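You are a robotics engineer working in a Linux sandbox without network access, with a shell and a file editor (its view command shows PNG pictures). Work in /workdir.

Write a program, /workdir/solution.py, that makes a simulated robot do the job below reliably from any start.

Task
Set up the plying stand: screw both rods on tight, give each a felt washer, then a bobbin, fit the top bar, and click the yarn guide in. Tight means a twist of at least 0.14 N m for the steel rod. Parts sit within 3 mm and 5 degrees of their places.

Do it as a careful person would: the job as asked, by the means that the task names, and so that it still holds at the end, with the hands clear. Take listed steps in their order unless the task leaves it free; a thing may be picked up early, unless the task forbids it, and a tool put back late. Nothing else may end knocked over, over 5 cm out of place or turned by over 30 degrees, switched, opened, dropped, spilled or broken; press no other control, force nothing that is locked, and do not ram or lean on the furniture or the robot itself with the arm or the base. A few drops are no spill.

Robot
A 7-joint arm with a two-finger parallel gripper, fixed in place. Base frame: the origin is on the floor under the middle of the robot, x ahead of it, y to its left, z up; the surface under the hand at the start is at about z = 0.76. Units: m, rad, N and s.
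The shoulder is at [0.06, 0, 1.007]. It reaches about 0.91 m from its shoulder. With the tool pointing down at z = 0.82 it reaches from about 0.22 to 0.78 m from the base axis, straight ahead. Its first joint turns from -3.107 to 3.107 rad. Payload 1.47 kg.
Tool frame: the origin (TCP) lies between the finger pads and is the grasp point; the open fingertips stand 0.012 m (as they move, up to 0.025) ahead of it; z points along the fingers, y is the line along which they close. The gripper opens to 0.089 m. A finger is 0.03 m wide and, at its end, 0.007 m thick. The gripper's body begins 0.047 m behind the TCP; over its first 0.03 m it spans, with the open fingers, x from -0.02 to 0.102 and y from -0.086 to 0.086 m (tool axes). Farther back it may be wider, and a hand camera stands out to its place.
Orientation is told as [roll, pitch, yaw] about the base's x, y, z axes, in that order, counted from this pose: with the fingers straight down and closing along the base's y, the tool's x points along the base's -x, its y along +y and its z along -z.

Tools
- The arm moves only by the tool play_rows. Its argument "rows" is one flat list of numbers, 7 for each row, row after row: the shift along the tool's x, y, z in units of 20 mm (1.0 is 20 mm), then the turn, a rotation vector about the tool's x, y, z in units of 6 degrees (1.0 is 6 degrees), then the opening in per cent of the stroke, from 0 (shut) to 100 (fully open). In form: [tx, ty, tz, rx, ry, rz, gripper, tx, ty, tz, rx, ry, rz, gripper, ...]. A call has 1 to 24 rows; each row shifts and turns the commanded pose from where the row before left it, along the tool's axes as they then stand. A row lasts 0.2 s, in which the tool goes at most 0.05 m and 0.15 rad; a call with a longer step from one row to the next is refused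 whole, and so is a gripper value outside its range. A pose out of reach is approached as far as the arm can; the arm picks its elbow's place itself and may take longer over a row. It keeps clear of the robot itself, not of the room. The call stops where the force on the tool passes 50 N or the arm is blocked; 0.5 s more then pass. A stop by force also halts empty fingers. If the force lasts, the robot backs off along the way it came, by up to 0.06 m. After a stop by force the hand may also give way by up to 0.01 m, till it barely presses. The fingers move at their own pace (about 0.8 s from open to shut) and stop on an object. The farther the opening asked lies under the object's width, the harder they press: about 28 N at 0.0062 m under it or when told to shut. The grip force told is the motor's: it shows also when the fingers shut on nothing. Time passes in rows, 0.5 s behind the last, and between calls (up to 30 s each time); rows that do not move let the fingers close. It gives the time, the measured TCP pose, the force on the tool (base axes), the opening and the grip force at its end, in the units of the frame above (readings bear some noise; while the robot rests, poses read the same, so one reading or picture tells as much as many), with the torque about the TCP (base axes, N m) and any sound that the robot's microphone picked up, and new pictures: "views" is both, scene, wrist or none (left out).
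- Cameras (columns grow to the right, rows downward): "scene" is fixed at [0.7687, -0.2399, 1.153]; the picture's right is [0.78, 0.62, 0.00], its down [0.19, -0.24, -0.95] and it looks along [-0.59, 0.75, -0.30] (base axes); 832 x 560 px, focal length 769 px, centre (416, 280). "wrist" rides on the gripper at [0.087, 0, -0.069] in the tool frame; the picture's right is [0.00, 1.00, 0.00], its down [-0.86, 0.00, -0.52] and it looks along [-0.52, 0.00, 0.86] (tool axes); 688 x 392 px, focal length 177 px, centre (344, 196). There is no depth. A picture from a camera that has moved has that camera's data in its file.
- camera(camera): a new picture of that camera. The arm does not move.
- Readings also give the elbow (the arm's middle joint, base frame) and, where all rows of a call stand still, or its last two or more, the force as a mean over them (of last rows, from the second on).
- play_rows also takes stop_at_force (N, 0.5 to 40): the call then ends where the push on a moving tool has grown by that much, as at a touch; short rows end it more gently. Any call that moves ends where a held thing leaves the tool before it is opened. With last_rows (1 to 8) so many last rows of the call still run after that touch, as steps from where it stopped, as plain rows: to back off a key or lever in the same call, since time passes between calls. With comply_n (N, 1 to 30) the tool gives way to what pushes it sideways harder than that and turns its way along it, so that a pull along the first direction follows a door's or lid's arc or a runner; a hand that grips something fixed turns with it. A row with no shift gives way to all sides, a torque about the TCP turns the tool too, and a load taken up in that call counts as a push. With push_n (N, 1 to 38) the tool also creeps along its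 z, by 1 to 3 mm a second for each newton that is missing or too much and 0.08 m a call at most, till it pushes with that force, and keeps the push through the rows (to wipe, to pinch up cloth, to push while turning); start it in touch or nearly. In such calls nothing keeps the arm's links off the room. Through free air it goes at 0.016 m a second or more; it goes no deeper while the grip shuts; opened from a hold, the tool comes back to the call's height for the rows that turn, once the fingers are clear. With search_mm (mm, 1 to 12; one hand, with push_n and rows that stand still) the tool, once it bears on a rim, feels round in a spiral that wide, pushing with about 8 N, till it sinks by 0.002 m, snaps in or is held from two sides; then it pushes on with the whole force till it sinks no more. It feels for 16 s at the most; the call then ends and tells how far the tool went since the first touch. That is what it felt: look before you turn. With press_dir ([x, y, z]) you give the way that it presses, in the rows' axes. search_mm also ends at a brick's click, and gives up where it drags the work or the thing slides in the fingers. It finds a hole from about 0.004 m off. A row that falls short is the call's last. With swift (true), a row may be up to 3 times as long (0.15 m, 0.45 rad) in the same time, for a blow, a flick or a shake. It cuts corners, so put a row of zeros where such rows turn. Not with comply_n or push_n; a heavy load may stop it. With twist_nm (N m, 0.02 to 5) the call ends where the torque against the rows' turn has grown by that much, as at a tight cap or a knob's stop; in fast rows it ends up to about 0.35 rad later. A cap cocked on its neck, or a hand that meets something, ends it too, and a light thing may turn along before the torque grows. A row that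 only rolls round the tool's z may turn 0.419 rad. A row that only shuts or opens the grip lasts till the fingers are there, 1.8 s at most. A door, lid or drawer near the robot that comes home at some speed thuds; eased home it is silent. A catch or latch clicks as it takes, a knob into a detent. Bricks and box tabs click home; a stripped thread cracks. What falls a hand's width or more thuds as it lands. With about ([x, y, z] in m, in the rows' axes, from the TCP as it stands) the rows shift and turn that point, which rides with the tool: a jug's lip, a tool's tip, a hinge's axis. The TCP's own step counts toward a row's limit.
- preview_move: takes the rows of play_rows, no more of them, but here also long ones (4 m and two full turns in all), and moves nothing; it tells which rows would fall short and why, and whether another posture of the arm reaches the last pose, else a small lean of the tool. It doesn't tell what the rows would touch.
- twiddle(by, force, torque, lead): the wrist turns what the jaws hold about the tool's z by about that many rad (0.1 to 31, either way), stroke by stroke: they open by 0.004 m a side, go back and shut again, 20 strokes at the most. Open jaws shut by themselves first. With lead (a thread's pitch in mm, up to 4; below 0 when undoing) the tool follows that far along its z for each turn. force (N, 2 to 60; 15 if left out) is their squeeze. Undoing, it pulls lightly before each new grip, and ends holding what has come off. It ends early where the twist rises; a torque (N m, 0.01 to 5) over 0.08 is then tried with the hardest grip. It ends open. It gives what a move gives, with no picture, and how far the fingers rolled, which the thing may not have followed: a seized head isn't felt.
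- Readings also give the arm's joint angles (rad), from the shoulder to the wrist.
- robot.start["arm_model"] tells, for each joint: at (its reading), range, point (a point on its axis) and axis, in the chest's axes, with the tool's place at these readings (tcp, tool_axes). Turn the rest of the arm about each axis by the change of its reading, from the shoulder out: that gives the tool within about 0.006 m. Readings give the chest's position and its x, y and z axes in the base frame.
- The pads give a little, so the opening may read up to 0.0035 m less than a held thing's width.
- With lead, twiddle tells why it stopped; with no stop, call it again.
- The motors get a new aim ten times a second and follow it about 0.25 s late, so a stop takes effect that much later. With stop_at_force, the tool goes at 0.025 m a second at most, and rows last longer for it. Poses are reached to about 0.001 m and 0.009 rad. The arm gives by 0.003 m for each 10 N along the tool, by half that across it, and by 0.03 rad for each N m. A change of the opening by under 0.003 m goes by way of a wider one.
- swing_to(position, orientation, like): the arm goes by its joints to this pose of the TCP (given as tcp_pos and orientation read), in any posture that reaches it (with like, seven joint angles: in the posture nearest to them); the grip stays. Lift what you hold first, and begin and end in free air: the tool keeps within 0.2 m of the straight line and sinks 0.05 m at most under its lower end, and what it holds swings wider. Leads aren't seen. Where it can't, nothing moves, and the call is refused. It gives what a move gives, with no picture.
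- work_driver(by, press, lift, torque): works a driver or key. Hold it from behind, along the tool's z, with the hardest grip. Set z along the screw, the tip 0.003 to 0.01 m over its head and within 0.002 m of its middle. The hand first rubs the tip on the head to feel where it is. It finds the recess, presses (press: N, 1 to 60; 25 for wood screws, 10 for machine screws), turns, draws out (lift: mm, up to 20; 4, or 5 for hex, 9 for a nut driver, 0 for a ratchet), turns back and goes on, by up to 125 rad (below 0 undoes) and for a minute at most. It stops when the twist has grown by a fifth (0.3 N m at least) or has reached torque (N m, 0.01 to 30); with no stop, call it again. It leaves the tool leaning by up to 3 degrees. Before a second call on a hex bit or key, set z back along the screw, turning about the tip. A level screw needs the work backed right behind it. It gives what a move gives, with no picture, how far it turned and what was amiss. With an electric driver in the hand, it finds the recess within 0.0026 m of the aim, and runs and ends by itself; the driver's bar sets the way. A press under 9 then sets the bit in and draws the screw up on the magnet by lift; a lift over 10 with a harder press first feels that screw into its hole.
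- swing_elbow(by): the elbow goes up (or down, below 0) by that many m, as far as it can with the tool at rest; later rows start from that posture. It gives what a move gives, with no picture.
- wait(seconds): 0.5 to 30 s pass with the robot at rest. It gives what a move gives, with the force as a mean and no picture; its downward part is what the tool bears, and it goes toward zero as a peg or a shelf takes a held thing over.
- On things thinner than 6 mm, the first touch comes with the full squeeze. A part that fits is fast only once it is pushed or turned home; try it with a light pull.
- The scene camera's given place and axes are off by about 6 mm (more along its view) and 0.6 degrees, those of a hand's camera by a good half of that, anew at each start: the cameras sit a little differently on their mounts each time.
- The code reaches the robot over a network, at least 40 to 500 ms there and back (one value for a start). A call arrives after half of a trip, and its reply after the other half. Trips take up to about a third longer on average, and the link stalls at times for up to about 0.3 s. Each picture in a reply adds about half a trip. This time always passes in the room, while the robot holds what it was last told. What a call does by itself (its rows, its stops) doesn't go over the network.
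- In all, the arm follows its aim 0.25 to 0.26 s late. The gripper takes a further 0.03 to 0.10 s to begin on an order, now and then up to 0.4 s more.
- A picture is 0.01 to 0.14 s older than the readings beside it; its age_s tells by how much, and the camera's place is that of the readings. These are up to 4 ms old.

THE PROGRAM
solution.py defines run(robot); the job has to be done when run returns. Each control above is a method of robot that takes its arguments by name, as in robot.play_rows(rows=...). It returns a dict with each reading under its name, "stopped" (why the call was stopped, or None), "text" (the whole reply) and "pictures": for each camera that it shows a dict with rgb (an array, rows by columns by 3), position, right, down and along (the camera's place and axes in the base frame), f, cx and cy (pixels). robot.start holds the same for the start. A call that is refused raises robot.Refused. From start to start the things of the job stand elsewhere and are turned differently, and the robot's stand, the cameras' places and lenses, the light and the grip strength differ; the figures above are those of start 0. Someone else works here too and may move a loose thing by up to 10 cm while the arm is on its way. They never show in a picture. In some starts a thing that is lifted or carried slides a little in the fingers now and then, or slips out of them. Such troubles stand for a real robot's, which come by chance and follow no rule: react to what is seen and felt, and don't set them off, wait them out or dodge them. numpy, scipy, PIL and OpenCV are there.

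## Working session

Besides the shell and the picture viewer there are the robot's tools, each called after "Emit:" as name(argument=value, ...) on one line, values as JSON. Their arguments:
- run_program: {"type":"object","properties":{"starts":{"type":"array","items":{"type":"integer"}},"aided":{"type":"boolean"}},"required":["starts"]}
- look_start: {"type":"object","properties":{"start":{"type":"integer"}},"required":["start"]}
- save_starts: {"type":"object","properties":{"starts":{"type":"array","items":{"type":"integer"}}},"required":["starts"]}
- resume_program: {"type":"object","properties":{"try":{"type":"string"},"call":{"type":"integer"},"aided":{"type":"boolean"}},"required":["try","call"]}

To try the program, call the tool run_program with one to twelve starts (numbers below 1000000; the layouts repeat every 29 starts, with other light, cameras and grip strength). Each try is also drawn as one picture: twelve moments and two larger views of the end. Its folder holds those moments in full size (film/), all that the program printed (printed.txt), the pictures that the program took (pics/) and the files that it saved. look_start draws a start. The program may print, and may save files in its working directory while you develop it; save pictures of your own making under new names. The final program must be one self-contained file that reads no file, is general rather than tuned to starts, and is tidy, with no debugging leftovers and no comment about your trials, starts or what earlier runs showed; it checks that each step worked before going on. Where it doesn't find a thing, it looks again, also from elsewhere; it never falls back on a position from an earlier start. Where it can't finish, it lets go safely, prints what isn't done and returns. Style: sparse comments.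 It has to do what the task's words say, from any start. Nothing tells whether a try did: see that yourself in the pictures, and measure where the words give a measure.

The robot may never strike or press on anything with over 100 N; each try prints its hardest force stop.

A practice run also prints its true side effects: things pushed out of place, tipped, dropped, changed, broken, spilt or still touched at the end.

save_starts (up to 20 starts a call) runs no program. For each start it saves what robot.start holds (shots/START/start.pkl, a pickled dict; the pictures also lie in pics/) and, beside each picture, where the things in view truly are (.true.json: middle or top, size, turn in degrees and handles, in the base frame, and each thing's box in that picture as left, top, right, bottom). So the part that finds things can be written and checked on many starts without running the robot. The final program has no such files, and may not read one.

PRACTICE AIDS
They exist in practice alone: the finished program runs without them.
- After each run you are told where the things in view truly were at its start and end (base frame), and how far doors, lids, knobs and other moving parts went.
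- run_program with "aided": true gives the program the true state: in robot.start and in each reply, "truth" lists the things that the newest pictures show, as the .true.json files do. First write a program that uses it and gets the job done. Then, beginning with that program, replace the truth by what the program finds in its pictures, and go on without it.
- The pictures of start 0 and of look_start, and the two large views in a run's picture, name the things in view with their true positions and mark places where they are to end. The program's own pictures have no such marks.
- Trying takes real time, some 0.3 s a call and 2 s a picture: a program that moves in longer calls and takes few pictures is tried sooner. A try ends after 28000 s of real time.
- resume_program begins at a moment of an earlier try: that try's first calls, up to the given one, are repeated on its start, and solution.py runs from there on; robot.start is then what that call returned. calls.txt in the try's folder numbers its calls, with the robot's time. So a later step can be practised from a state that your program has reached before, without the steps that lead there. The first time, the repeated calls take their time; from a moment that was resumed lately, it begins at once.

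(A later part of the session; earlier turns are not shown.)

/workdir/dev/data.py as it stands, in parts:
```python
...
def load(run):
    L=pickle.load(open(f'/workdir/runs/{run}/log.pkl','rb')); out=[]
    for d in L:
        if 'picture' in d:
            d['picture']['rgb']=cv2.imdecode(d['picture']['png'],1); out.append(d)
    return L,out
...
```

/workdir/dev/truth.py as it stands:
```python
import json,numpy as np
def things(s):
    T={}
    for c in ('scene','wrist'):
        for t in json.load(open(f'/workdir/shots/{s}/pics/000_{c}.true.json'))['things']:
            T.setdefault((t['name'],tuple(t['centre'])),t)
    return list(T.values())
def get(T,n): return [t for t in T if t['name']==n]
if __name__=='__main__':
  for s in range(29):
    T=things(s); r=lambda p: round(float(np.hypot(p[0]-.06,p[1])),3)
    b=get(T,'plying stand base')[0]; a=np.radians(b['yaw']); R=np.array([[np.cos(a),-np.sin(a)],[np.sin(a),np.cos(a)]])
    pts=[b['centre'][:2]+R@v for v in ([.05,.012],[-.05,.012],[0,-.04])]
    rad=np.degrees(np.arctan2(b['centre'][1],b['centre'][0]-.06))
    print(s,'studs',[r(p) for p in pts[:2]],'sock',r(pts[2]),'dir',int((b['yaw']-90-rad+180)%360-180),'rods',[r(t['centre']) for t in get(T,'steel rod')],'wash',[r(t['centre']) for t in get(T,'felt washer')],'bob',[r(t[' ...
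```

```bash
cd /workdir && cat src/e2_job.py; cat dev/hook.py
```

```text
class Job(Handling):
    """The steps of setting up the stand."""

    def __init__(self, robot):
        super().__init__(robot)
        self.turned = {}

    def arc(self, poses, grasp, lift, without, limit):
        """The longest run of these headings that the hand can sweep clockwise, from its start."""
        runs, count = ndimage.label((self.merit(poses, grasp, lift, without) > 0.25) & (np.abs(HEADINGS) < limit))
        return max((poses[runs == run][::-1] for run in range(1, count + 1)), key=len, default=poses[:0])

    def shaft_arc(self, rod, hold):
        arc = self.arc(self.place_poses(hold, rod.goal, BASE_TOP + 0.005), SHAFT, 0.03, (rod,), 2.5)
        return arc if len(arc) and self.arm.kinematics.room(raised(self.door(arc), 0.07)) > 0.03 else arc[:0]

    def foot_arc(self, rod):
        return self.arc(self.place_poses(FOOT.hold, rod.goal, BASE_TOP), FOOT, FOOT.lift, (rod, self.scene.base), 2.9)

    @staticmethod
    def door(arc):
        """The pose of the arc in which the hand rises most easily."""
        return arc[np.abs(swivel(arc)).argmin()]

    def sweep(self, grip, angle, sink=0.0, **options):
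        """Turns the hand clockwise about the vertical through grip; gives the angle it went."""
        arm = self.arm
        start, wrist = arm.pose, arm.reply["joint angles"][6]
        upright = np.abs(start[4:]).max() < 0.02
        share = np.linspace(0, 1, 2 + int(abs(angle) / (0.13 if not upright else 0.4 if arm.opening else 0.26)))
        path = pose_for(arm.at(grip) - np.outer(share, sink * UP), grip, start[3] - angle * share, start[5], start[4])
        path[:, 4:] *= not upright
        arm.play(path, **options)
        turned = start[3] - arm.pose[3]
        return turned + TURN * np.round((arm.reply["joint angles"][6] - wrist - turned) / TURN)

    def start_thread(self, rod):
        """Sets the held rod on its stud and turns it till a light pull no longer lifts it."""
        arm, scene = self.arm, self.scene
        for attempt in range(4):
            arc = self.shaft_arc(rod, rod.local)
            if len(arc) < 10:
                raise Trouble("no room to turn the rod")
            for _ in range(2):
                self.present(rod.goal, arc[0, 3] - yaw_of(scene.base.local))
                if abs(self.lower(rod.goal, BASE_TOP - 0.015, 3) - STUD_TOP + 0.001) < 0.003:
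                    break
                scene.feel(STUD_TOP)
            if attempt > 1:
                arm.press(8)
            grip = apply(rod.local, SHAFT.height * UP)
            turned = self.sweep(grip, swivel(arc[0]) - swivel(arc[-1]), push_n=3, press_dir=arm.down)
            self.check_hold()
            if self.holds_fast():
                return turned
        raise Trouble("the rod's thread does not take")

    def holds_fast(self):
        """Whether a light pull fails to lift the held rod."""
        arm, start = self.arm, self.arm.pose[2]
        for _ in range(8):
            if not arm.shift(0.003 * UP, step=0.001, stop_at_force=7) or arm.reply["ft_force"][2] < -4.5:
                self.check_hold()
                return True
            if arm.pose[2] > start + 0.003:
                break
        return False

    def run_down(self, rod):
        """Spins the rod down by its shaft, stroke by stroke, till it bottoms."""
        arm = self.arm
        options = [(self.shaft_arc(rod, grasp.hold), grasp) for grasp in GRASPS["rod"]]
        arc, grasp = max(options, key=lambda option: len(option[0]) * (1 if option[1].tilt else 2))
        if len(arc) < 10:
            raise Trouble("no room to turn the rod")
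        self.grasp, door, angle = grasp, self.door(arc), swivel(arc[0]) - swivel(arc[-1])
        if np.linalg.norm(arm.pose[:3] - door[:3]) > 0.05:
            self.reach_round(rod, grasp, door)
        elif abs(door[5] - arm.pose[5]) > 0.05:
            self.sweep(grasp.point, swivel(arm.pose) - swivel(door))
            arm.play(between([arm.pose, door]))
        while self.turned[rod] < 9 * TURN:
            self.sweep(grasp.point, swivel(arm.pose) - swivel(arc[0]))
            arm.settle(arc[0])
            self.shut(rod)
            self.turned[rod] += self.sweep(grasp.point, angle, PITCH * angle / TURN, twist_nm=0.06)
            if arm.reply["stopped"] and self.turned[rod] > 5 * TURN:
                self.turned[rod] = np.inf
            arm.grip(grasp.opening)
        self.scene.jog(self.scene.base, 1)
        if arm.kinematics.room(raised(arm.pose, 0.07)) < 0.03:
            self.sweep(grasp.point, swivel(arm.pose) - swivel(door))

    def tighten(self, rod):
        """Twists the rod tight by its foot, where the fingers have leverage."""
        arm, scene = self.arm, self.scene
        arc = self.foot_arc(rod)
        if len(arc) < 3:
            raise Trouble("no room to reach the rod's foot")
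        arc = arc[max(0, (len(arc) - 10) // 2):][:10]
        self.grasp, best, firm = FOOT, 0, 0
        self.reach_round(rod, FOOT, arc[0])
        start, point = arm.pose, arm.at(FOOT.point)
        for _ in range(10):
            self.shut(rod)
            for _ in arc[1:]:
                self.sweep(FOOT.point, rad(5))
                twists = [arm.twist(point)]
                while np.mean(twists) > 0.9 * TIGHT and len(twists) < 5:
                    arm.rest()
                    twists.append(arm.twist(point))
                best, firm = max(best, np.mean(twists)), firm + (np.mean(twists) > 1.15 * TIGHT)
                if best > 1.3 * TIGHT or firm == 2:
                    break
            arm.grip(FOOT.opening)
            scene.jog(scene.base, 1)
            if best > 1.3 * TIGHT or firm == 2:
                return
            self.sweep(FOOT.point, wrap(arm.pose[3] - start[3]))
            arm.settle(start)
        if best < TIGHT:
            self.turned[rod] = 5 * TURN
            raise Trouble("the rod does not get tight")

    def fit_rod(self, rod):
        if rod not in self.turned:
            if rod.holder is not HAND:
                self.pick(rod, lambda grasp: min(1, len(self.shaft_arc(rod, grasp.hold)) / 24))
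            self.turned[rod] = self.start_thread(rod)
            self.release(replace(rod.goal, height=BASE_TOP))
        if self.turned[rod] < 9 * TURN:
            self.run_down(rod)
        self.tighten(rod)

    def check_seat(self, part):
        """Looks at the part just let go; gives how far it stands over its seat."""
        scene = self.scene
        scene.loosen(part, (0, 0, 3), (1.5, 1.5, 0))
        scene.look()
        if not scene.sees(part):
            part.holder = part.local = None
            raise Trouble(f"the {part.kind} is not in its place")
        proud = scene.frame(part)[2, 3] - part.goal.height
        scene.seat(part, part.goal)
        return proud

    def fit_round(self, part, end):
        """Threads a washer or a bobbin onto a rod; end is its height where the fingers let go."""
        rods = [rod for rod in self.scene.of_kind("rod") if rod.goal.at == part.goal.at]

        def options(grasp, hold):
            poses = self.place_poses(hold, part.goal, end)
            return poses, self.merit(poses, grasp, ROD_TOP + 0.02 - end, (part, *rods))

        if part.holder is not self.scene.base:
            self.fit(part, part.goal, end, options)
            self.release(part.goal)
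        return self.check_seat(part)

    def fit_washer(self, washer):
        self.fit_round(washer, ROD_TOP - 0.06)

    def fit_bobbin(self, bobbin):
        if self.fit_round(bobbin, bobbin.goal.height - 0.002) > 0.003:
            raise Trouble("the bobbin does not sit down")

    def fit_bar(self, bar):
        def options(grasp, hold):
            rolls = rad([0, -3, 3, -6, 6, -9, 9])
            poses = self.place_poses(hold, bar.goal, ROD_SHOULDER, rad([[0], [180]]), rolls)
            return poses, self.merit(poses, grasp, 0.04, (bar,)) * 0.1 ** np.tile(np.abs(rolls) / 0.15, 2)

        self.fit(bar, bar.goal, ROD_SHOULDER - 0.002, options)
        self.release(bar.goal)
        if self.check_seat(bar) > 0.0025:
            raise Trouble("the bar does not sit down")

    def fit_guide(self, guide):
        arm, seat = self.arm, guide.goal

        def options(grasp, hold):
            poses = self.place_poses(hold, seat, seat.height, rad([-90, 90]))
            return poses, np.tanh(3 * self.merit(poses, grasp, 0.07, (guide,)))

        if guide.holder is seat.holder and arm.clicked:
            return
        self.fit(guide, seat, seat.height - 0.002, options)
        if not arm.clicked:
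            arm.press(12)
        if not arm.clicked:
            self.scene.slide(0)
            raise Trouble("the guide does not click")
        self.release(seat)

    def plan(self):
        """Gives each part its goal, and lists what is to be done: a name, the step and its part."""
        scene, base = self.scene, self.scene.base
        rods, washers, bobbins, (bar,), (guide,) = map(scene.of_kind, ("rod", "washer", "bobbin", "bar", "guide"))
        for part in (*bobbins, bar):
            part.home = Seat(None, part.local[:2, 3], TABLE, TABLE)
        for rod, stud in zip(rods, STUDS):
            rod.goal = Seat(base, stud, STUD_TOP, STUD_TOP)
        studs = [rod.goal for rod in sorted(rods, key=lambda rod: len(self.foot_arc(rod)))]
        rods.sort(key=lambda rod: np.linalg.norm(scene.frame(rod)[:2, 3] - SHOULDER))
        for stud, rod, washer, bobbin in zip(studs, rods, washers, bobbins):
            rod.goal = stud
            washer.goal = Seat(base, stud.at, FOOT_TOP, ROD_TOP)
            bobbin.goal = Seat(base, stud.at, FOOT_TOP + 0.006, ROD_TOP)
        bar.goal = Seat(base, np.mean(STUDS, axis=0), ROD_SHOULDER, ROD_TOP)
        guide.goal = Seat(base, SOCKET, BASE_TOP - 0.014, BASE_TOP)
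        return [*[("a rod", self.fit_rod, rod) for rod in rods],
                *[("a felt washer", self.fit_washer, washer) for washer in washers],
                *[("a bobbin", self.fit_bobbin, bobbin) for bobbin in bobbins],
                ("the top bar", self.fit_bar, bar), ("the yarn guide", self.fit_guide, guide)]

    def attempt(self, step, part):
        if part.lying or part.holder is HAND and self.grasp.lean:
            self.stand_up(part)
        step(part)


def run(robot):
    job = Job(robot)
    troubles = (Trouble, robot.Refused)
    left = [("the whole stand",)]
    try:
        job.survey(job.scene.parts[:5])
        left, failures = job.plan(), 0
        while left:
            name, step, part = left[0]
            try:
                job.attempt(step, part)
                left, failures = left[1:], 0
            except troubles as trouble:
                print(f"Trouble with {name}: {trouble}.")
                failures += 1
                if failures > 7:
                    break
                job.recover(part)
    except troubles as trouble:
        print(f"Giving up: {trouble}.")
    for ending in (job.let_go, job.withdraw):
        try:
            ending()
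        except troubles as trouble:
            print(f"Trouble in leaving the work: {trouble}.")
    print("Not done: " + ", ".join(name for name, *_ in left) if left else "The plying stand is set up.")


import pickle as _pickle, traceback as _tb, sys as _sys, time as _time
_NAMES = dict(base='plying stand base', rod='steel rod', washer='felt washer', bobbin='plying bobbin', bar='top bar', guide='yarn guide', board='parts board')
class _Spy:
    def __init__(s, robot):
        s.r, s.log, s.start, s.Refused, s.job, s.n, s.truth = robot, [], robot.start, robot.Refused, None, 0, None
        s.lines = open('trace.txt', 'w'); s.note('start', {}, robot.start)
    def dump(s):
        sc = s.job.scene; ix = lambda h: h if h is None or h is HAND else sc.parts.index(h)
        return sc.mount, sc.spread.astype('f4'), [(ix(q.holder), q.local, q.askew) for q in sc.parts]
    def note(s, name, kw, d):
        stack = [f.name for f in _tb.extract_stack()[:-2] if f.name not in ('run', '_run', '<module>', 'call', 'play', 'wrapped', 'look2', 'snap') and 'solution' in f.filename]
        e = {k: v for k, v in d.items() if k != 'pictures'}; e.update(call=name, n=s.n, stack=stack, kw={k: v for k, v in kw.items() if k != 'rows'})
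        if s.job: e['pose'] = s.job.arm.pose; e['gap'] = s.job.arm.gap; e['opening'] = s.job.arm.opening
        for cam, p in (d.get('pictures') or {}).items():
            p = dict(p); p['png'] = cv2.imencode('.png', p.pop('rgb'))[1]; e['picture' if cam == 'wrist' and name == 'camera' else cam] = p
            if s.job: e['state'] = s.dump()
            s.truth = d.get('truth')
        s.log.append(e)
        if 'tcp_pos' in d:
            known = ('time', 'tcp_pos', 'orientation', 'ft_', 'finger_gap', 'gripper_force', 'joint', 'elbow', 'chest', 'mean f')
            extra = [l[:70] for l in d['text'].split('\n') if l and not l.startswith(known)]
            print(s.n, '>'.join(stack[-3:]), 't%.0f' % d['time'], d['tcp_pos'], d['orientation'], 'F', d['ft_force'], d['ft_torque'][2], 'gap', d['finger_gap'], 'q', d['joint angles'][2], d['joint angles'][3], d['joint angles'][6], *extra, file=s.lines, flush=True)
        else: print(s.n, '>'.join(stack[-3:]), name, file=s.lines, flush=True)
        s.n += 1
    def __getattr__(s, name):
        def call(**kw):
            try: d = getattr(s.r, name)(**kw)
            except s.r.Refused as e:
                print(s.n, 'REFUSED', name, e, file=s.lines, flush=True); s.n += 1; raise
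            s.note(name, kw, d); return d
        return call
_run, _init, _print, _look = run, Job.__init__, print, Scene.look
def _one_thread():
    import ctypes
    cv2.setNumThreads(1)
        lib = ctypes.CDLL(path)
        for n in ('scipy_openblas_set_num_threads64_', 'scipy_openblas_set_num_threads', 'openblas_set_num_threads64_', 'openblas_set_num_threads'):
            if hasattr(lib, n): getattr(lib, n)(1)
def run(robot):
    _one_thread(); t0, c0 = _time.time(), _time.process_time()
    spy = _Spy(robot)
    def init(self, r): _init(self, r); spy.job = self
    def say(*a, **k):
        if 'file' in k: return _print(*a, **k)
        _print('   ##', *a, file=spy.lines, flush=True)
        if not str(a[0]).startswith('  '): _print(*a)
    def look2(sc):
        before = sc.held.local if sc.held else None
        try: _look(sc)
        finally:
            spy.log[-1]['after'] = spy.dump(); out = []
            for p in sc.placed():
                c = apply(sc.frame(p), (0, 0, dict(base=.019, board=.015).get(p.kind, p.height/2)))
                if p is sc.held or p is sc.base and np.linalg.norm(c-sc.arm.pose[:3]) < .25 or np.linalg.norm((c-sc.arm.pose[:3])[:2]) < .03:
                    ts = [t for t in spy.truth or [] if t['name'] == _NAMES[p.kind]]
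                    out += [p.kind+'H'*(p is sc.held), '%.2f' % sc.trial([sc.view], [p])[0]]
                    if ts: out.append(str((1000*min((c-t['centre'] for t in ts), key=np.linalg.norm)).round(1)))
                    if p is sc.held: out.append('moved %s' % (1000*(p.local-before)[:3, 3]).round(1))
            say('  ', *out)
    Job.__init__ = init; Scene.look = look2; globals()['print'] = say
    try: _run(spy)
    except Exception: say(_tb.format_exc()[-900:])
    finally: say('  wall %.0f cpu %.0f' % (_time.time()-t0, _time.process_time()-c0)); _pickle.dump(spy.log, open('log.pkl', 'wb'))
```

```bash
cd /workdir && cat src/d1_view.py src/d2_tracker.py src/d3_scene.py
```

```text
# Mixes of red, green and blue that fall off from the inside of a thing to its outside.
CUES = {
    "wood": [(1, 0, -1)],
    "brass": [(0, 1, -1)],
    "dull": [(0, 0, -1)],
    "red": [(1, -1, 0)],
    "purple": [(0, -1, 1)],
    "pale": [(0, 0.6, 0), (0, 1, -1)],
    "bright": [(0.3, 0.3, 0)],
    "steel": [(0, 0, 0.6)],
    "dark": [(-0.5, -0.5, 0)],
}


def sample(image, pixels):
    x, y = np.moveaxis(np.clip(pixels, -1e4, 1e4).astype(np.float32), -1, 0)
    return cv2.remap(image, x, y, cv2.INTER_LINEAR) if x.size else x


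class View:
    """A picture; mount is the correction (shift and turn) to its camera's given place."""

    def __init__(self, picture, mount=np.zeros(6)):
        image = picture["rgb"].astype(np.float32)
        flat = image[::4, ::4].reshape(-1, 3)
        light = flat.mean(1)
        grey = flat[(np.ptp(flat, axis=1) < 0.22 * light) & (light > 30) & (light < 200)]
        self.image = image * (grey.mean() / grey.mean(0) if len(grey) > 100 else np.float32(1))
        self.free = np.pad(np.ones(np.subtract(image.shape[:2], 8), np.uint8), 4)
        self.given = np.column_stack([picture["right"], picture["down"], picture["along"]]), picture["position"]
        self.focus, self.centre = picture["f"], np.array([picture["cx"], picture["cy"]]) - 0.5
        self.adjust(mount)

    def adjust(self, mount):
        axes, place = self.given
        self.axes, self.eye = axes @ Rotation.from_rotvec(mount[3:]).as_matrix(), place + axes @ mount[:3]

    def project(self, points):
        local = (points - self.eye) @ self.axes
        return self.centre + self.focus * local[..., :2] / np.maximum(local[..., 2:], 1e-3)

    def cast(self, pixels, height):
        """Where the rays through these pixels meet the level at this height."""
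        rays = np.column_stack([(pixels - self.centre) / self.focus, np.ones(len(pixels))]) @ self.axes.T
        return self.eye + rays * (height - self.eye[2]) / np.minimum(rays[:, 2:], -1e-3)

    def mask_hand(self, tool, gap):
        left, right, body = hand_pieces(gap)[:3]
        for piece in (left, right, body + (0.003, 0, 0.005)):
            points = apply(tool, piece)
            corners = self.project(points[(points - self.eye) @ self.axes[:, 2] > 0.015])
            cv2.fillConvexPoly(self.free, cv2.convexHull(corners.round().astype(np.int32)), 0)

    def shows(self, points):
        return sample(self.free, self.project(points)[None])[0] > 0

    def crossings(self, pixels, normals, cue, reach):
        """The colour steps within reach along each normal: their offsets and strengths."""
        steps = np.arange(-round(2 * reach) - 2, round(2 * reach) + 3) / 2
        line = pixels[:, None] + steps[:, None] * normals[:, None]
        aside = normals[:, None, ::-1] * (1, -1)
        colours = sum(sample(self.image, line + k * aside) for k in (-1, 0, 1)) / 3
        fall = -2 * ndimage.gaussian_filter1d(colours, 1.2, axis=1, order=1, mode="nearest")
        fall = (fall @ np.transpose(CUES[cue])).max(-1)
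        before, here, after = fall[:, :-2], fall[:, 1:-1], fall[:, 2:]
        peak = (here >= before) & (here > after) & (here > 3)
        offsets = steps[1:-1] + 0.25 * (before - after) / np.minimum(before - 2 * here + after, -1e-6) * peak
        return offsets, peak * here ** 2 / (here ** 2 + 8 ** 2)

    def proposals(self, faces, around, span):
        """Likely places (x, y, yaw) of some level faces, from their rims in a view from straight above."""
        rims = [face.rim()[:2] for face in faces]
        cell = 0.003
        size = int(max(np.linalg.norm(points, axis=1).max() for points, _ in rims) / cell) + 2
        ticks = np.arange(-span - size * cell, span + size * cell, cell)
        grid = np.stack(np.broadcast_arrays(around[0] + ticks, around[1] + ticks[:, None], TABLE + faces[0].high), -1)
        pixels = self.project(grid)
        yaws = [0.0] if faces[0].radius else rad(np.arange(0, 180 * len(faces), 4))
        scores = np.zeros((len(yaws), len(ticks) - 2 * size, len(ticks) - 2 * size), np.float32)
        for face, (points, normals) in zip(faces, rims):
            plan = sample(self.image @ np.float32(CUES[face.cue][0]), pixels)
            slope = np.dstack([ndimage.gaussian_filter(plan, 1.2, order=order) for order in ((0, 1), (1, 0))])
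            slope *= sample(cv2.erode(self.free, np.ones((5, 5))), pixels)[..., None]
            slope /= -np.linalg.norm(slope, axis=2, keepdims=True) - 4
            for score, yaw in zip(scores, yaws):
                pattern = np.zeros((2 * size + 1, 2 * size + 1, 2), np.float32)
                column, row = (points @ spin(yaw).T / cell).round().astype(int).T + size
                pattern[row, column] = normals @ spin(yaw).T
                score += cv2.matchTemplate(slope, pattern, cv2.TM_CCORR) / len(points) / len(faces)
        best, turn = scores.max(0), scores.argmax(0)
        peaks = np.argwhere((best == ndimage.maximum_filter(best, 9)) & (best > 0.25))
        return [(*grid[row + size, column + size, :2], yaws[turn[row, column]])
                for row, column in sorted(peaks, key=lambda peak: -best[tuple(peak)])]


class Tracker:
    """A Kalman filter for the camera's mounting and the parts' places, fed by edges in pictures.

    Each has six entries in the state, a shift and a turn, in the axes of what holds it.
    """

    def __init__(self, arm, parts):
        self.arm, self.parts = arm, parts
        self.mount = np.zeros(6)
        self.spread = np.zeros((6 * len(parts) + 6,) * 2)
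        self.spread[:6, :6] = np.diag([0.003] * 3 + [0.006] * 3) ** 2

    def frame(self, part):
        if part is None or part is HAND:
            return np.eye(4) if part is None else self.arm.tool
        return self.frame(part.holder) @ part.local

    def root(self, part):
        return part if part.holder in (None, HAND) else self.root(part.holder)

    def family(self, body):
        return [part for part in self.parts if self.root(part) is body]

    def placed(self):
        return [part for part in self.parts if self.root(part).local is not None]

    def slot(self, part):
        first = 6 * self.parts.index(part) + 6
        return slice(first, first + 6)

    def state(self):
        return self.mount, self.spread.copy(), [(part.holder, part.local, part.askew) for part in self.parts]

    def restore(self, state):
        self.mount, self.spread = state[0], state[1].copy()
        for part, place in zip(self.parts, state[2]):
            part.holder, part.local, part.askew = place

    def set_place(self, part, local, shift, turn, pivot=0.0):
        part.local = local
        self.spread[self.slot(part)] = self.spread[:, self.slot(part)] = 0
        self.loosen(part, shift, turn, pivot)

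    def loosen(self, part, shift, turn, pivot=0.0):
        """Adds doubt in mm, and in degrees about a point on the part's axis: along the room's
        axes for a loose part, else along its own."""
        axes = part.local[:3, :3] if part.holder else np.eye(3)
        modes = np.block([[axes, np.cross(axes.T, -pivot * part.local[:3, 2]).T], [0 * axes, axes]])
        modes *= np.r_[np.multiply(shift, 0.001), rad(turn)]
        self.spread[self.slot(part), self.slot(part)] += modes @ modes.T

    def nudge(self, step):
        self.mount = self.mount + step[:6]
        for part in self.placed():
            shift, turn = step[self.slot(part)].reshape(2, 3)
            part.local = part.local.copy()
            part.local[:3, 3] += shift
            part.local[:3, :3] = Rotation.from_rotvec(turn).as_matrix() @ part.local[:3, :3]

    def gradient(self, part, points, ways):
        """How the state moves these points of the part along these directions."""
        rows = np.zeros((len(points), len(self.spread)))
        while part not in (None, HAND):
            axes = self.frame(part.holder)[:3, :3]
            lever = points - self.frame(part)[:3, 3]
            rows[:, self.slot(part)] = np.hstack([ways @ axes, np.cross(lever, ways) @ axes])
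            part = part.holder
        return rows

    def measure(self, part, height):
        """Takes in that the part's underside is at this height."""
        origin = self.frame(part)[:3, 3]
        row = self.gradient(part, origin[None], UP[None])[0]
        gain = self.spread @ row / (row @ self.spread @ row + 0.0005 ** 2)
        self.spread -= np.outer(gain, row @ self.spread)
        self.nudge(gain * (height - origin[2]))

    def marks(self, view, parts):
        """For each solid, the pixels of its edges in view, their normals, gradients and weights."""
        view.adjust(self.mount)
        owners, rows = [], []
        for part in parts:
            frame = self.frame(part)
            for solid in (solid for solid in part.solids if solid.cue):
                owners.append((part, solid))
                rows.append(solid.outline(apply(np.linalg.inv(frame), view.eye)) @ frame[:3, :3].T)
                rows[-1][:, 0] += frame[:3, 3]
        index = np.repeat(np.arange(len(rows)), [len(group) for group in rows])
        points, tangents, outward = np.vstack(rows).transpose(1, 0, 2)
        pixels = view.project(points)
        shown = view.shows(points)
        for part in self.placed():
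            back = np.linalg.inv(self.frame(part))
            for solid in (solid for solid in part.solids if solid.high > solid.low):
                own = np.array([p is part and s is solid for p, s in owners])[index]
                shown[shown] = own[shown] | ~solid.hides(apply(back, view.eye), apply(back, points[shown]))
        along = view.project(points + tangents / 10) - pixels
        length = np.linalg.norm(along, axis=1) + 1e-9
        normals = along[:, ::-1] * (1, -1) / length[:, None]
        normals *= np.sign(np.sum(normals * (view.project(points + outward / 1000) - pixels), axis=1))[:, None]
        local = (points - view.eye) @ view.axes
        pull = np.column_stack([view.focus * normals, -np.sum(normals * (pixels - view.centre), axis=1)])
        pull /= local[:, 2:]
        marks = []
        for number, (part, solid) in enumerate(owners):
            mine = shown & (index == number)
            if 10 * length[mine].sum() > 8:
                gradient = self.gradient(part, points[mine], pull[mine] @ view.axes.T)
                gradient[:, :6] = -np.hstack([pull[mine], np.cross(local[mine], pull[mine])])
                marks.append((part, solid, pixels[mine], normals[mine], gradient, np.minimum(1, 10 * length[mine] / 3)))
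        return marks

    def fit(self, view, parts):
        """Moves the estimate onto the picture's edges. Gives the share of the outline that was
        found, how much of the outline is in view, and the move's square in standard deviations."""
        size, total, narrowing = len(self.spread), np.zeros(len(self.spread)), 1.5
        for _ in range(3):
            marks = self.marks(view, parts) if parts else []
            if not marks:
                return 0.0, 0.0, 0.0
            # Each solid may also look a little swollen or shifted in one picture.
            slack = [np.column_stack([np.full(len(normals), 1.5 if part.holder is HAND else 0.3), 0.12 * normals])
                     for part, _, _, normals, *_ in marks]
            rows = np.hstack([np.vstack([mark[4] for mark in marks]), linalg.block_diag(*slack)])
            prior = linalg.block_diag(self.spread, np.eye(3 * len(marks)))
            doubt = np.sqrt(np.sum(rows @ prior * rows, axis=1)).clip(0, 8)
            reach = 2.5 + 2 * narrowing * doubt.max()
            found = [view.crossings(pixels, normals, solid.cue, reach) for _, solid, pixels, normals, *_ in marks]
            offsets, strengths = (np.vstack(half) for half in zip(*found))
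            weights = np.concatenate([mark[5] for mark in marks])
            start = np.r_[total, np.zeros(3 * len(marks))]
            step = np.zeros(len(prior))
            for _ in range(4):
                width = np.maximum(0.8, narrowing * doubt)
                narrowing *= 0.72
                trust = strengths * np.exp(-0.5 * ((offsets - (rows @ step)[:, None]) / width[:, None]) ** 2)
                offset, trust = offsets[np.arange(len(rows)), trust.argmax(1)], trust.max(1)
                weighted = rows.T * weights * trust / (0.5 * width) ** 2
                posterior = np.linalg.solve(np.eye(len(prior)) + prior @ weighted @ rows, prior)
                step = posterior @ weighted @ (offset + rows @ start) - start
            self.nudge(step[:size])
            total += step[:size]
        self.spread = (posterior + posterior.T)[:size, :size] / 2
        ends = np.cumsum([0] + [len(mark[5]) for mark in marks[:-1]])
        amounts = np.add.reduceat(weights, ends)
        share = np.average(np.add.reduceat(weights * trust, ends) / amounts, weights=amounts ** 0.5)
        return share, amounts.sum(), total @ (weighted @ (offset - rows @ step))[:size]

    def fit_all(self, views, parts):
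        shares, amounts, strains = np.transpose([self.fit(view, parts) for view in views])
        return shares @ amounts / (amounts.sum() + 1e-9), amounts.sum(), strains.sum()

    def trial(self, views, parts):
        state = self.state()
        result = self.fit_all(views, parts)
        self.restore(state)
        return result


PLAY_MM = {"rod": 0.2, "washer": 1.0, "bobbin": 0.7, "bar": 0.4, "guide": 0.4}
SWAY_DEGREES = {"rod": (0.2, 0.25, 0), "washer": (0.3, 0.3, 0), "bobbin": (0.3, 0.5, 0),
                "bar": (0.3, 0.6, 0.3), "guide": (0.5, 0.5, 0)}
SEEN = 0.45


def work_bearing(start):
    """The direction of the job: where the first pictures show purple yarn and red felt."""
    yarn, felt = [], []
    for view in map(View, start["pictures"].values()):
        red, green, blue = cv2.split(cv2.blur(view.image, (5, 5)))
        for points, mask in ((yarn, np.minimum(red, blue) > 1.5 * green + 12), (felt, red > green + blue + 60)):
            cast = view.cast(np.argwhere(mask)[:, ::-1], TABLE + 0.04)
            points.extend(cast[np.linalg.norm(cast[:, :2] - SHOULDER, axis=1) < 0.85])
    middles = [np.mean(points, axis=0) for points in (yarn, felt) if points]
    return bearing(np.mean(middles or [start["tcp_pos"]], axis=0))


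class Scene(Tracker):
    """Where the parts are, as far as the hand camera has shown it."""

    def __init__(self, robot, arm):
        self.robot, self.view, self.gripped = robot, None, None
        self.base, self.board = Part("base"), Part("board")
        stock = [("rod", (-0.03, 0.06), 0.018, 0.031), ("rod", (0.03, 0.06), 0.018, 0.031),
                 ("washer", (-0.0345, 0), 0.026, 0.031), ("washer", (0.0345, 0), 0.026, 0.031),
                 ("guide", (0, -0.06), 0.004, 0.018)]
        stock = [Part(kind, home=Seat(self.board, at, TABLE + z, TABLE + entry)) for kind, at, z, entry in stock]
        super().__init__(arm, [self.board, self.base, Part("bobbin"), Part("bobbin"), Part("bar"), *stock])
        for part in stock:
            self.seat(part, part.home)

    @property
    def held(self):
        return next((part for part in self.parts if part.holder is HAND), None)

    def of_kind(self, kind):
        return [part for part in self.parts if part.kind == kind]

    def bodies(self):
        return [part for part in self.placed() if part.holder is None]

    def spot(self, seat, height):
        return np.r_[apply(self.frame(seat.holder), (*seat.at, 0))[:2], height]

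    def covers(self, part, point):
        """Whether the point lies in the part's footprint."""
        local, solid = apply(np.linalg.inv(self.frame(part)), point), part.solids[0]
        return np.all(np.abs(local[:2]) < np.add(solid.half, solid.radius))

    def under(self, point):
        return [body for body in (self.base, self.board) if self.covers(body, point)]

    def ground(self, point):
        return TABLE + max((body.solids[0].high for body in self.under(point)), default=0)

    def blocks(self, without=()):
        blocks = []
        for part in (part for part in self.placed() if part not in without and part.holder is not HAND):
            frame = self.frame(part)
            for solid in (solid for solid in part.solids if solid.high > solid.low):
                ends = apply(frame, [(*solid.at, solid.low), (*solid.at, solid.high)])
                shape = (0, (solid.radius, (solid.high - solid.low) / 2)) if part.lying else (solid.radius, solid.half)
                blocks.append(block(ends.mean(0), ends[:, 2].max() + part.lying * solid.radius, *shape, yaw_of(frame)))
        return blocks

    def seat(self, part, seat, yaw=0.0, doubt=0.0):
        part.holder, part.askew, play = seat.holder, False, PLAY_MM[part.kind] + doubt
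        self.set_place(part, placement(*seat.at, seat.height - TABLE * bool(seat.holder), yaw),
                       (play, play, 0.2 + doubt), (2 * doubt, 2 * doubt, 0))

    def stand(self, part, local, askew=False):
        part.holder, part.askew = None, askew
        self.set_place(part, local, (0, 0, 0), (0, 0, 0))
        self.jog(part, 5 if askew else 3)

    def jog(self, body, mm):
        """Allows for a loose body having shifted and turned."""
        turn = 1.5 if body.lying else 0 if body.solids[0].radius else 0.8
        self.loosen(body, mm * np.array([1, 1, body.askew]), mm * np.array([2 * body.askew, 2 * body.askew, turn]),
                    body.height / 2)

    def take(self, part, height):
        frame = self.frame(part)
        grip = apply(np.linalg.inv(self.arm.tool) @ frame, height * UP) * (1, 0, 1)
        self.gripped = hold_for(grip, self.arm.pose[5] - lean_of(frame, self.arm.pose[3]), height), height
        part.holder = HAND
        self.slide(0, 1)

    def slide(self, by, doubt=2.0):
        """Takes the held part to have slid down so far since it was gripped."""
        (local, height), part = self.gripped, self.held
        vague = 3 if part.askew else 1
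        self.set_place(part, local @ placement(0, 0, -by), (0.5 * vague, 0.3, 0.6 * doubt ** 2),
                       np.multiply(SWAY_DEGREES[part.kind], doubt * vague), height)

    def shake(self, doubt):
        """Allows for the held part having shifted a little in the fingers."""
        self.loosen(self.held, np.multiply((0.2, 0, 1.2), doubt),
                    np.multiply(SWAY_DEGREES[self.held.kind], doubt), self.gripped[1])

    def feel(self, height):
        """Takes in that the held part's underside was felt at this height."""
        if abs(self.frame(self.held)[2, 3] - height) > 0.003:
            self.slide((self.arm.tool @ self.gripped[0])[2, 3] - height)
        self.measure(self.held, height)

    def snap(self):
        self.view = View(self.robot.camera(camera="wrist")["pictures"]["wrist"], self.mount)
        self.view.mask_hand(self.arm.tool, self.arm.gap)
        return self.view

    def guesses(self, part, views, around, span, lying=False):
        """The frames in which the pictures suggest that the part rests."""
        faces, places = part.faces(lying), []
        for view in views:
            view.adjust(self.mount)
            for x, y, yaw in view.proposals(faces, around, span)[:4 if part.home else 3]:
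                pixel = view.project(np.array([[x, y, TABLE + faces[0].high]]))
                for ground in (BASE_TOP, TABLE + self.board.height, TABLE) if part.home else (TABLE,):
                    point = view.cast(pixel, ground + faces[0].high)[0]
                    if ground == TABLE or abs(self.ground(point) - ground) < 0.001:
                        break
                if all(np.hypot(*(point[:2] - other[:2])) > 0.008 or abs(np.sin(yaw - other[3])) > 0.1 for other in places):
                    places.append((*point[:2], ground, yaw))
        turns = (0, np.pi) if part.kind in ("base", "board") or part.kind == "guide" and lying else (0,)
        return [part.resting(*place[:3], place[3] + turn, lying) for place in places for turn in turns]

    def overlaps(self, part):
        """Whether the part is where its twin is, or before the work begins, any other body."""
        rivals = self.of_kind(part.kind) if part.home else self.bodies()
        return any(self.covers(other, apply(self.frame(part), height * UP)) for height in (0, part.height / 2)
                   for other in rivals if other is not part and other in self.placed())

    def locate(self, part, changes, views, least):
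        """Adopts the change that fits the pictures best, if one fits better than least."""
        before, best = self.state(), (least, None)
        for change in changes:
            change()
            if not self.overlaps(part):
                share, amount, _ = self.fit_all(views, self.family(part) or [part])
                if share * amount / (amount + 10) > best[0]:
                    best = share * amount / (amount + 10), self.state()
            self.restore(before)
        self.restore(best[1] or before)
        return best[1] is not None

    def seek(self, part, views, around, least):
        """Searches for a part; once the work has begun it may have fallen, or be on a seat."""
        fallen = part.home is not None
        changes = [partial(self.seat, part, seat, 0, 1.5) for seat in (part.home, part.goal) if seat and seat.holder]
        changes += [partial(self.stand, part, local, fallen and part.kind not in LYING_SOLIDS)
                    for local in self.guesses(part, views, around, 0.5)]
        if fallen and part.kind in LYING_SOLIDS:
            changes += [partial(self.stand, part, local, True) for local in self.guesses(part, views, around, 0.5, True)]
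        found = self.locate(part, changes, views, least)
        if found and part.askew:
            middle, shell = apply(part.local, part.height / 2 * UP), part.shell()
            level = part.resting(*middle[:2], self.ground(middle), yaw_of(part.local), part.lying)
            if np.abs(apply(level, shell) - apply(part.local, shell))[:, 2].max() < 0.005:
                self.stand(part, level)
        return found

    def account(self, views, around, parts):
        """Checks these parts against the pictures and seeks the strays; gives those not found."""
        missing = []
        for part in parts:
            share = self.trial(views, self.family(part) or [part])[0] if part in self.placed() else 0
            if share < 0.6 and not self.seek(part, views, around, max(SEEN, share + 0.1)) and share < SEEN:
                missing.append(part)
        return missing

    def explain(self, body, changes):
        """Adopts a change to the body if it makes it fit the picture clearly better."""
        def judged():
            share, amount, strain = self.trial([self.view], self.family(body))
            return share - 0.015 * strain, share, amount, self.state()

        score, share, amount, before = judged()
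        best = score + 0.04, share, amount, before
        for change in changes if amount > 15 and score < 0.72 else ():
            change()
            best = max(best, judged(), key=lambda result: result[0])
            self.restore(before)
        self.restore(best[3])
        return best[1], amount

    def look(self):
        """Brings the estimate up to a new picture."""
        view, shown, moved = self.snap(), [], None
        for body in self.bodies():
            self.jog(body, 0.2)
            share, amount = self.explain(body, [partial(self.jog, body, 3)])
            doubtful = share < 0.6 and amount > 30 and not body.lying
            guesses = self.guesses(body, [view], body.local[:2, 3], 0.12) if doubtful else []
            if self.locate(body, [partial(self.stand, body, local) for local in guesses], [view], max(0.55, share + 0.15)):
                moved = body
            elif share > 0.3:
                shown += self.family(body)
        if self.held:
            # How far a rod has slid hardly shows from above; that is left to touch.
            slides = [0] if self.held.kind == "rod" else np.arange(0, 0.025, 0.004)
            self.explain(self.held, [partial(self.slide, by) for by in slides])
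            shown.append(self.held)
        self.fit(view, shown)
        if moved:
            raise Trouble(f"the {moved.kind} has been moved")

    def sees(self, part):
        return self.trial([self.view], self.family(part) or [part])[0] > 0.35

    def misses(self, part):
        """Whether the part ought to show in the last picture and does not."""
        share, amount, _ = self.trial([self.view], self.family(part) or [part])
        return amount > 15 and share < 0.3
```

```bash
cd /workdir && ls runs | tail -30; cat dev/tr.py dev/fake.py dev/lib.py
```

```text
017_start77
017_start78
018_start87
018_start88
018_start89
018_start91
018_start92
018_start94
018_start95
018_start96
019_start87
019_start88
019_start89
019_start91
019_start92
019_start94
020_start131
020_start132
020_start133
020_start134
020_start135
020_start136
020_start137
020_start138
020_start139
020_start140
020_start141
020_start143
021_start132
022_start132
import sys,re
run,a,b=sys.argv[1],int(sys.argv[2]),int(sys.argv[3]); on=False
for l in open(f'/workdir/runs/{run}/trace.txt'):
    w=l.split()
    if w and w[0].isdigit(): on=a<=int(w[0])<=b
    if on and (len(sys.argv)<5 or re.search(sys.argv[4],l)):
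        l=re.sub(r'stopped in row (\d+): the (force|torque|held)[^;]*(;.*)?',r'STOP\1\2',l.rstrip()); l=re.sub(r' q \S+ (\S+) (\S+)',r' q\1,\2',l); l=l.replace(', ',',').replace('0.','.'); l=re.sub(r'^(\d+) \w+>',r'\1 ',l)
        print(l[:210])
"""Kinematic stand-in for the robot: checks the planning offline (no physics, no pictures)."""
import sys,pickle,numpy as np,os,time,glob
sys.path[:0]=['/workdir/dev']
from truth import things
from lib import module
from scipy.spatial.transform import Rotation as Rot
m=module(sorted(f[9:] for f in glob.glob('/workdir/src/[a-e]*.py')))
NAMES=dict(base='plying stand base',bobbin='plying bobbin', bar='top bar', board='parts board')
def account(sc,views,around,parts):
    T=sc.robot.T
    for p in parts:
        if p.local is None and p.kind in NAMES:
            t=[t for t in T if t['name']==NAMES[p.kind]][sc.of_kind(p.kind).index(p)]; sc.stand(p,m.placement(*t['centre'][:2],.76,np.radians(t['yaw'])))
    return []
m.Scene.account=account; m.Scene.snap=m.Scene.look=lambda s:setattr(s,'view',1); m.Scene.sees=lambda s,p:True; m.Scene.misses=lambda s,p:False; m.Scene.feel=lambda *a:None
class Fake:
    class Refused(Exception): pass
    def __init__(s,n):
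        s.start=pickle.load(open(f'/workdir/shots/{n}/start.pkl','rb')); s.T=[t for t in things(n) if 'yaw' in t]
        if not any(t['name']=='parts board' for t in s.T):
            w=[t for t in s.T if t['name']=='felt washer']; s.T.append(dict(w[0],name='parts board',centre=list(np.mean([t['centre'] for t in w],0)),foot_top_z=[.76,.79]))
        s.p=np.array(s.start['tcp_pos']); s.R=np.diag([-1.,1,-1]); s.gap=.089; s.K=m.Kinematics(s.start); s.time=0
    def reply(s,stopped=None,**k):
        pose=np.r_[s.p,Rot.from_matrix(s.R@m.FLIP).as_euler('ZXY')]; q,ok=s.K.solve(pose[None])
        return dict(tcp_pos=s.p.copy(),orientation=Rot.from_matrix(s.R@np.diag([-1.,1,-1])).as_euler('xyz'),finger_gap=s.gap,stopped=stopped,text='',ft_torque=[0,0,.25],ft_force=[0,0,0],**{'joint angles':list(q[0])},**k)
    def play_rows(s,rows,**k):
        import traceback; st=[f.name for f in traceback.extract_stack()]; P=[]
        for r in np.reshape(rows,(-1,7)):
            assert np.linalg.norm(r[:3])<=2.5 and (np.linalg.norm(r[3:6])*np.radians(6)<=.15 or np.hypot(r[3],r[4])<1e-6),(r,st)
            s.p=s.p+s.R@r[:3]*.02; s.R=s.R@Rot.from_rotvec(r[3:6]*np.radians(6)).as_matrix(); P.append(np.r_[s.p,Rot.from_matrix(s.R@m.FLIP).as_euler('ZXY')]); s.time+=.2
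        s.time+=.8; room=s.K.room(np.array(P)).min()
        if room<0: m.print('short %.2f %s'%(room,st[-6:-2]))
        if r[6]>0: s.gap=r[6]*.00089
        elif s.gap>0 and 'grip' in st: s.gap=s.job.grasp.width
        stop=k.get('stop_at_force')==7 or 'twist_nm' in k
        if k.get('stop_at_force')==7: s.p[2]-=.005
        if 'stop_at_force' in k and 'start_thread' in st and 'lower' in st: s.p[2]+=.023
        return s.reply('x' if stop else None,heard='snap'*('fit_guide' in st and 'lower' in st))
    def swing_to(s,position,orientation,like):
        assert isinstance(like,list)
        s.p=np.array(position); s.R=Rot.from_euler('xyz',orientation).as_matrix()@np.diag([-1.,1,-1]); s.time+=1; return s.reply()
    def wait(s,seconds): s.time+=1; return s.reply()
_init=m.Job.__init__
def init(self,r): _init(self,r); r.job=self
m.Job.__init__=init
if __name__=='__main__':
  for n in map(int,sys.argv[1:]):
    t0=time.time(); f=Fake(n); out=[]
    ct=m.Handling.choose_grasp
    def choose(self,part,*a):
        g=ct(self,part,*a); out.append('%s%d%s'%(part.kind[:3],round(np.degrees(g.tilt)),'s'*(g.depth==.011)+'m'*(g.depth==.022))); return g
    m.Handling.choose_grasp=choose; m.print=lambda *a: out.append(a[0].replace('The plying stand is set up.','OK').replace('Trouble with ','!'))
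    m.run(f); m.Handling.choose_grasp=ct
    print(n,'side %.0f'%np.degrees(f.job.side),' '.join(out)[:300],'sim %.0f cpu %.0f'%(f.time,time.time()-t0),flush=True)
import sys,importlib.util,glob
def module(files,name='devsol'):
    src=''.join(open('/workdir/'+f).read() for f in files); import os
    path=f'/tmp/{name}_{os.getpid()}.py'; open(path,'w').write(src); sp=importlib.util.spec_from_file_location(name,path); m=importlib.util.module_from_spec(sp); sys.modules[name]=m; sp.loader.exec_module(m); return m
```

```bash
cd /workdir && cat > dev/q3.py <<'E'
import sys,pickle,glob,numpy as np
for d in sorted(glob.glob(f'/workdir/runs/{sys.argv[1]}*')):
    L=[e for e in pickle.load(open(d+'/log.pkl','rb')) if 'joint angles' in e]
    q=np.array([e['joint angles'] for e in L])
    big=[(e['n'],e['stack'][-1],round(q[i,1],2),round(q[i,2],2)) for i,e in enumerate(L) if i and abs(q[i,2])-abs(q[i-1,2])>.25]
    print(d[-12:],'max|q3| %.2f'%np.abs(q[:,2]).max(),'median %.2f'%np.median(np.abs(q[:,2])),'min q2 %.2f'%q[:,1].min(),'min elbow z %.2f'%min(e['elbow'][2] for e in L),big[:8])
E
python3 dev/q3.py 020; cat runs/021_start132/printed.txt runs/022_start132/printed.txt
```

```text
020_start131 max|q3| 0.84 median 0.35 min q2 -0.33 min elbow z 1.10 [(6, 'travel', np.float64(-0.01), np.float64(0.84)), (33, 'sweep', np.float64(0.8), np.float64(0.68)), (38, 'sweep', np.float64(0.8), np.float64(0.65)), (43, 'sweep', np.float64(0.79), np.float64(0.64)), (48, 'sweep', np.float64(0.79), np.float64(0.63)), (53, 'sweep', np.float64(0.78), np.float64(0.63)), (58, 'sweep', np.float64(0.78), np.float64(0.62)), (63, 'sweep', np.float64(0.79), np.float64(0.62))]
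020_start132 max|q3| 2.40 median 0.21 min q2 -1.90 min elbow z 0.94 [(1, 'swing', np.float64(0.0), np.float64(-0.3)), (6, 'travel', np.float64(0.0), np.float64(0.48)), (32, 'sweep', np.float64(0.8), np.float64(-0.31)), (37, 'sweep', np.float64(0.65), np.float64(0.56)), (42, 'sweep', np.float64(0.67), np.float64(0.6)), (47, 'sweep', np.float64(0.67), np.float64(0.62)), (52, 'sweep', np.float64(0.67), np.float64(0.64)), (57, 'sweep', np.float64(0.68), np.float64(0.64))]
020_start133 max|q3| 1.17 median 0.47 min q2 -0.31 min elbow z 1.10 [(6, 'travel', np.float64(-0.0), np.float64(0.6)), (20, 'travel', np.float64(0.65), np.float64(1.05)), (36, 'sweep', np.float64(0.2), np.float64(0.65)), (38, 'sweep', np.float64(0.56), np.float64(1.09)), (43, 'sweep', np.float64(0.55), np.float64(1.07)), (48, 'sweep', np.float64(0.52), np.float64(1.03)), (53, 'sweep', np.float64(0.51), np.float64(1.01)), (58, 'sweep', np.float64(0.49), np.float64(0.98))]
020_start134 max|q3| 1.42 median 0.41 min q2 -0.47 min elbow z 1.10 [(6, 'travel', np.float64(-0.01), np.float64(0.61)), (36, 'sweep', np.float64(0.9), np.float64(0.56)), (41, 'sweep', np.float64(0.9), np.float64(0.57)), (46, 'sweep', np.float64(0.9), np.float64(0.58)), (51, 'sweep', np.float64(0.9), np.float64(0.59)), (56, 'sweep', np.float64(0.9), np.float64(0.58)), (61, 'sweep', np.float64(0.9), np.float64(0.59)), (66, 'sweep', np.float64(0.9), np.float64(0.59))]
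020_start135 max|q3| 0.86 median 0.28 min q2 -0.30 min elbow z 1.10 [(1, 'swing', np.float64(-0.0), np.float64(-0.26)), (6, 'travel', np.float64(-0.0), np.float64(0.51)), (20, 'travel', np.float64(0.7), np.float64(0.67)), (35, 'sweep', np.float64(0.82), np.float64(0.77)), (40, 'sweep', np.float64(0.82), np.float64(0.76)), (45, 'sweep', np.float64(0.81), np.float64(0.73)), (50, 'sweep', np.float64(0.8), np.float64(0.71)), (55, 'sweep', np.float64(0.8), np.float64(0.7))]
020_start136 max|q3| 0.93 median 0.39 min q2 -0.36 min elbow z 1.16 [(1, 'swing', np.float64(-0.0), np.float64(-0.32)), (6, 'travel', np.float64(-0.01), np.float64(0.46)), (35, 'sweep', np.float64(0.64), np.float64(0.55)), (40, 'sweep', np.float64(0.64), np.float64(0.61)), (45, 'sweep', np.float64(0.65), np.float64(0.62)), (50, 'sweep', np.float64(0.65), np.float64(0.62)), (55, 'sweep', np.float64(0.66), np.float64(0.66)), (60, 'sweep', np.float64(0.67), np.float64(0.68))]
020_start137 max|q3| 0.88 median 0.35 min q2 -0.40 min elbow z 1.09 [(6, 'travel', np.float64(-0.01), np.float64(0.65)), (35, 'sweep', np.float64(1.15), np.float64(0.88)), (40, 'sweep', np.float64(1.14), np.float64(0.87)), (45, 'sweep', np.float64(1.12), np.float64(0.85)), (50, 'sweep', np.float64(1.11), np.float64(0.82)), (55, 'sweep', np.float64(1.12), np.float64(0.81)), (60, 'sweep', np.float64(1.11), np.float64(0.81)), (65, 'sweep', np.float64(1.1), np.float64(0.8))]
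020_start138 max|q3| 0.83 median 0.44 min q2 -0.35 min elbow z 1.18 [(1, 'swing', np.float64(-0.01), np.float64(-0.35)), (6, 'travel', np.float64(-0.0), np.float64(0.44)), (19, 'travel', np.float64(0.53), np.float64(0.56)), (20, 'travel', np.float64(0.61), np.float64(0.83)), (33, 'sweep', np.float64(0.63), np.float64(0.77)), (38, 'sweep', np.float64(0.62), np.float64(0.75)), (43, 'sweep', np.float64(0.62), np.float64(0.74)), (48, 'sweep', np.float64(0.62), np.float64(0.73))]
020_start139 max|q3| 1.24 median 0.37 min q2 -0.82 min elbow z 1.18 [(6, 'travel', np.float64(-0.0), np.float64(0.83)), (20, 'travel', np.float64(0.6), np.float64(0.97)), (21, 'travel', np.float64(0.68), np.float64(1.24)), (35, 'sweep', np.float64(0.6), np.float64(1.07)), (40, 'sweep', np.float64(0.6), np.float64(1.05)), (45, 'sweep', np.float64(0.58), np.float64(1.02)), (50, 'sweep', np.float64(0.56), np.float64(0.99)), (55, 'sweep', np.float64(0.56), np.float64(1.0))]
020_start140 max|q3| 1.36 median 0.48 min q2 -0.36 min elbow z 1.16 [(6, 'travel', np.float64(0.0), np.float64(0.82)), (20, 'travel', np.float64(0.42), np.float64(1.05)), (21, 'travel', np.float64(0.45), np.float64(1.36)), (35, 'sweep', np.float64(0.4), np.float64(1.13)), (40, 'sweep', np.float64(0.34), np.float64(0.98)), (45, 'sweep', np.float64(0.34), np.float64(0.98)), (50, 'sweep', np.float64(0.34), np.float64(0.96)), (55, 'sweep', np.float64(0.32), np.float64(0.95))]
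020_start141 max|q3| 1.13 median 0.44 min q2 -0.41 min elbow z 1.10 [(3, 'travel', np.float64(-0.32), np.float64(0.32)), (6, 'travel', np.float64(0.0), np.float64(0.84)), (19, 'travel', np.float64(0.41), np.float64(1.02)), (37, 'sweep', np.float64(0.37), np.float64(1.13)), (42, 'sweep', np.float64(0.36), np.float64(1.11)), (47, 'sweep', np.float64(0.34), np.float64(1.09)), (52, 'sweep', np.float64(0.34), np.float64(1.08)), (57, 'sweep', np.float64(0.33), np.float64(1.06))]
020_start143 max|q3| 1.30 median 0.33 min q2 -0.83 min elbow z 1.11 [(6, 'travel', np.float64(0.0), np.float64(0.53)), (19, 'travel', np.float64(0.77), np.float64(0.72)), (36, 'sweep', np.float64(1.01), np.float64(0.61)), (41, 'sweep', np.float64(1.03), np.float64(0.6)), (46, 'sweep', np.float64(1.01), np.float64(0.62)), (51, 'sweep', np.float64(1.0), np.float64(0.6)), (56, 'sweep', np.float64(1.02), np.float64(0.61)), (61, 'sweep', np.float64(1.01), np.float64(0.61))]
657.9 [0.2815, 0.3564, 0.9967] [0.0, 0.173, 2.381] [-1.019, -1.726, 0.852, 1.983, 1.248, 2.176, 0.799] [-0.0613, 0.2701, 0.9946] None []
658.8 [0.2814, 0.3563, 0.9965] [0.0, 0.173, 2.382] [-1.018, -1.728, 0.852, 1.984, 1.248, 2.175, 0.798] [-0.0613, 0.2701, 0.9946] None ['out of reach, approached as far as the arm can: row 1']
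659.6 [0.2814, 0.3563, 0.9966] [0.0, 0.173, 2.382] [-1.018, -1.726, 0.852, 1.983, 1.248, 2.175, 0.798] [-0.0613, 0.2701, 0.9946] None ['out of reach, approached as far as the arm can: row 1']
661.0 [0.2971, 0.3429, 0.8625] [0.002, 0.173, 2.382] [-0.822, -1.857, 1.194, 2.229, 1.433, 1.93, 0.848] [-0.0991, 0.2431, 0.9412] None []
661.8 [0.2974, 0.3425, 0.8628] [0.0, 0.173, 2.382] [-0.822, -1.859, 1.192, 2.231, 1.433, 1.93, 0.848] [-0.0991, 0.2431, 0.9412] None ['out of reach, approached as far as the arm can: row 1']
Traceback (most recent call last):
  File "solution.py", line 8, in run
    show(robot.swing_to(position=d['tcp_pos'], orientation=d['orientation'], like=d['joint angles']))
         ~~~~~~~~~~~~~~^^^^^^^^^^^^^^^^^^^^^^^^^^^^^^^^^^^^^^^^^^^^^^^^^^^^^^^^^^^^^^^^^^^^^^^^^^^^^
Refused: it found no way there; nothing moved
651.8 [0.4982, 0.323, 0.9959] [-0.002, -0.005, -1.098] [-1.587, -0.452, 2.011, 1.646, 0.415, 1.316, -1.688] [0.1097, 0.1451, 1.2596] None []
653.1 [0.4983, 0.3232, 0.996] [-0.004, -0.005, -1.1] [-2.032, -0.274, 2.597, 1.656, 0.143, 1.257, -1.504] [0.1394, 0.0991, 1.2739] None ['out of reach, approached as far as the arm can: row 1']
654.0 [0.4983, 0.3231, 0.9959] [-0.004, -0.005, -1.1] [-2.03, -0.274, 2.595, 1.656, 0.143, 1.257, -1.506] [0.1394, 0.0991, 1.2739] None ['out of reach, approached as far as the arm can: row 1']
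[ 0.64  0.24  0.    1.66 -0.    1.25 -1.4 ]
657.7 [0.4987, 0.3225, 0.9951] [-0.004, -0.002, -1.1] [0.618, 0.239, 0.021, 1.658, -0.007, 1.248, -1.403] [0.1591, 0.0698, 1.2818] None []
```

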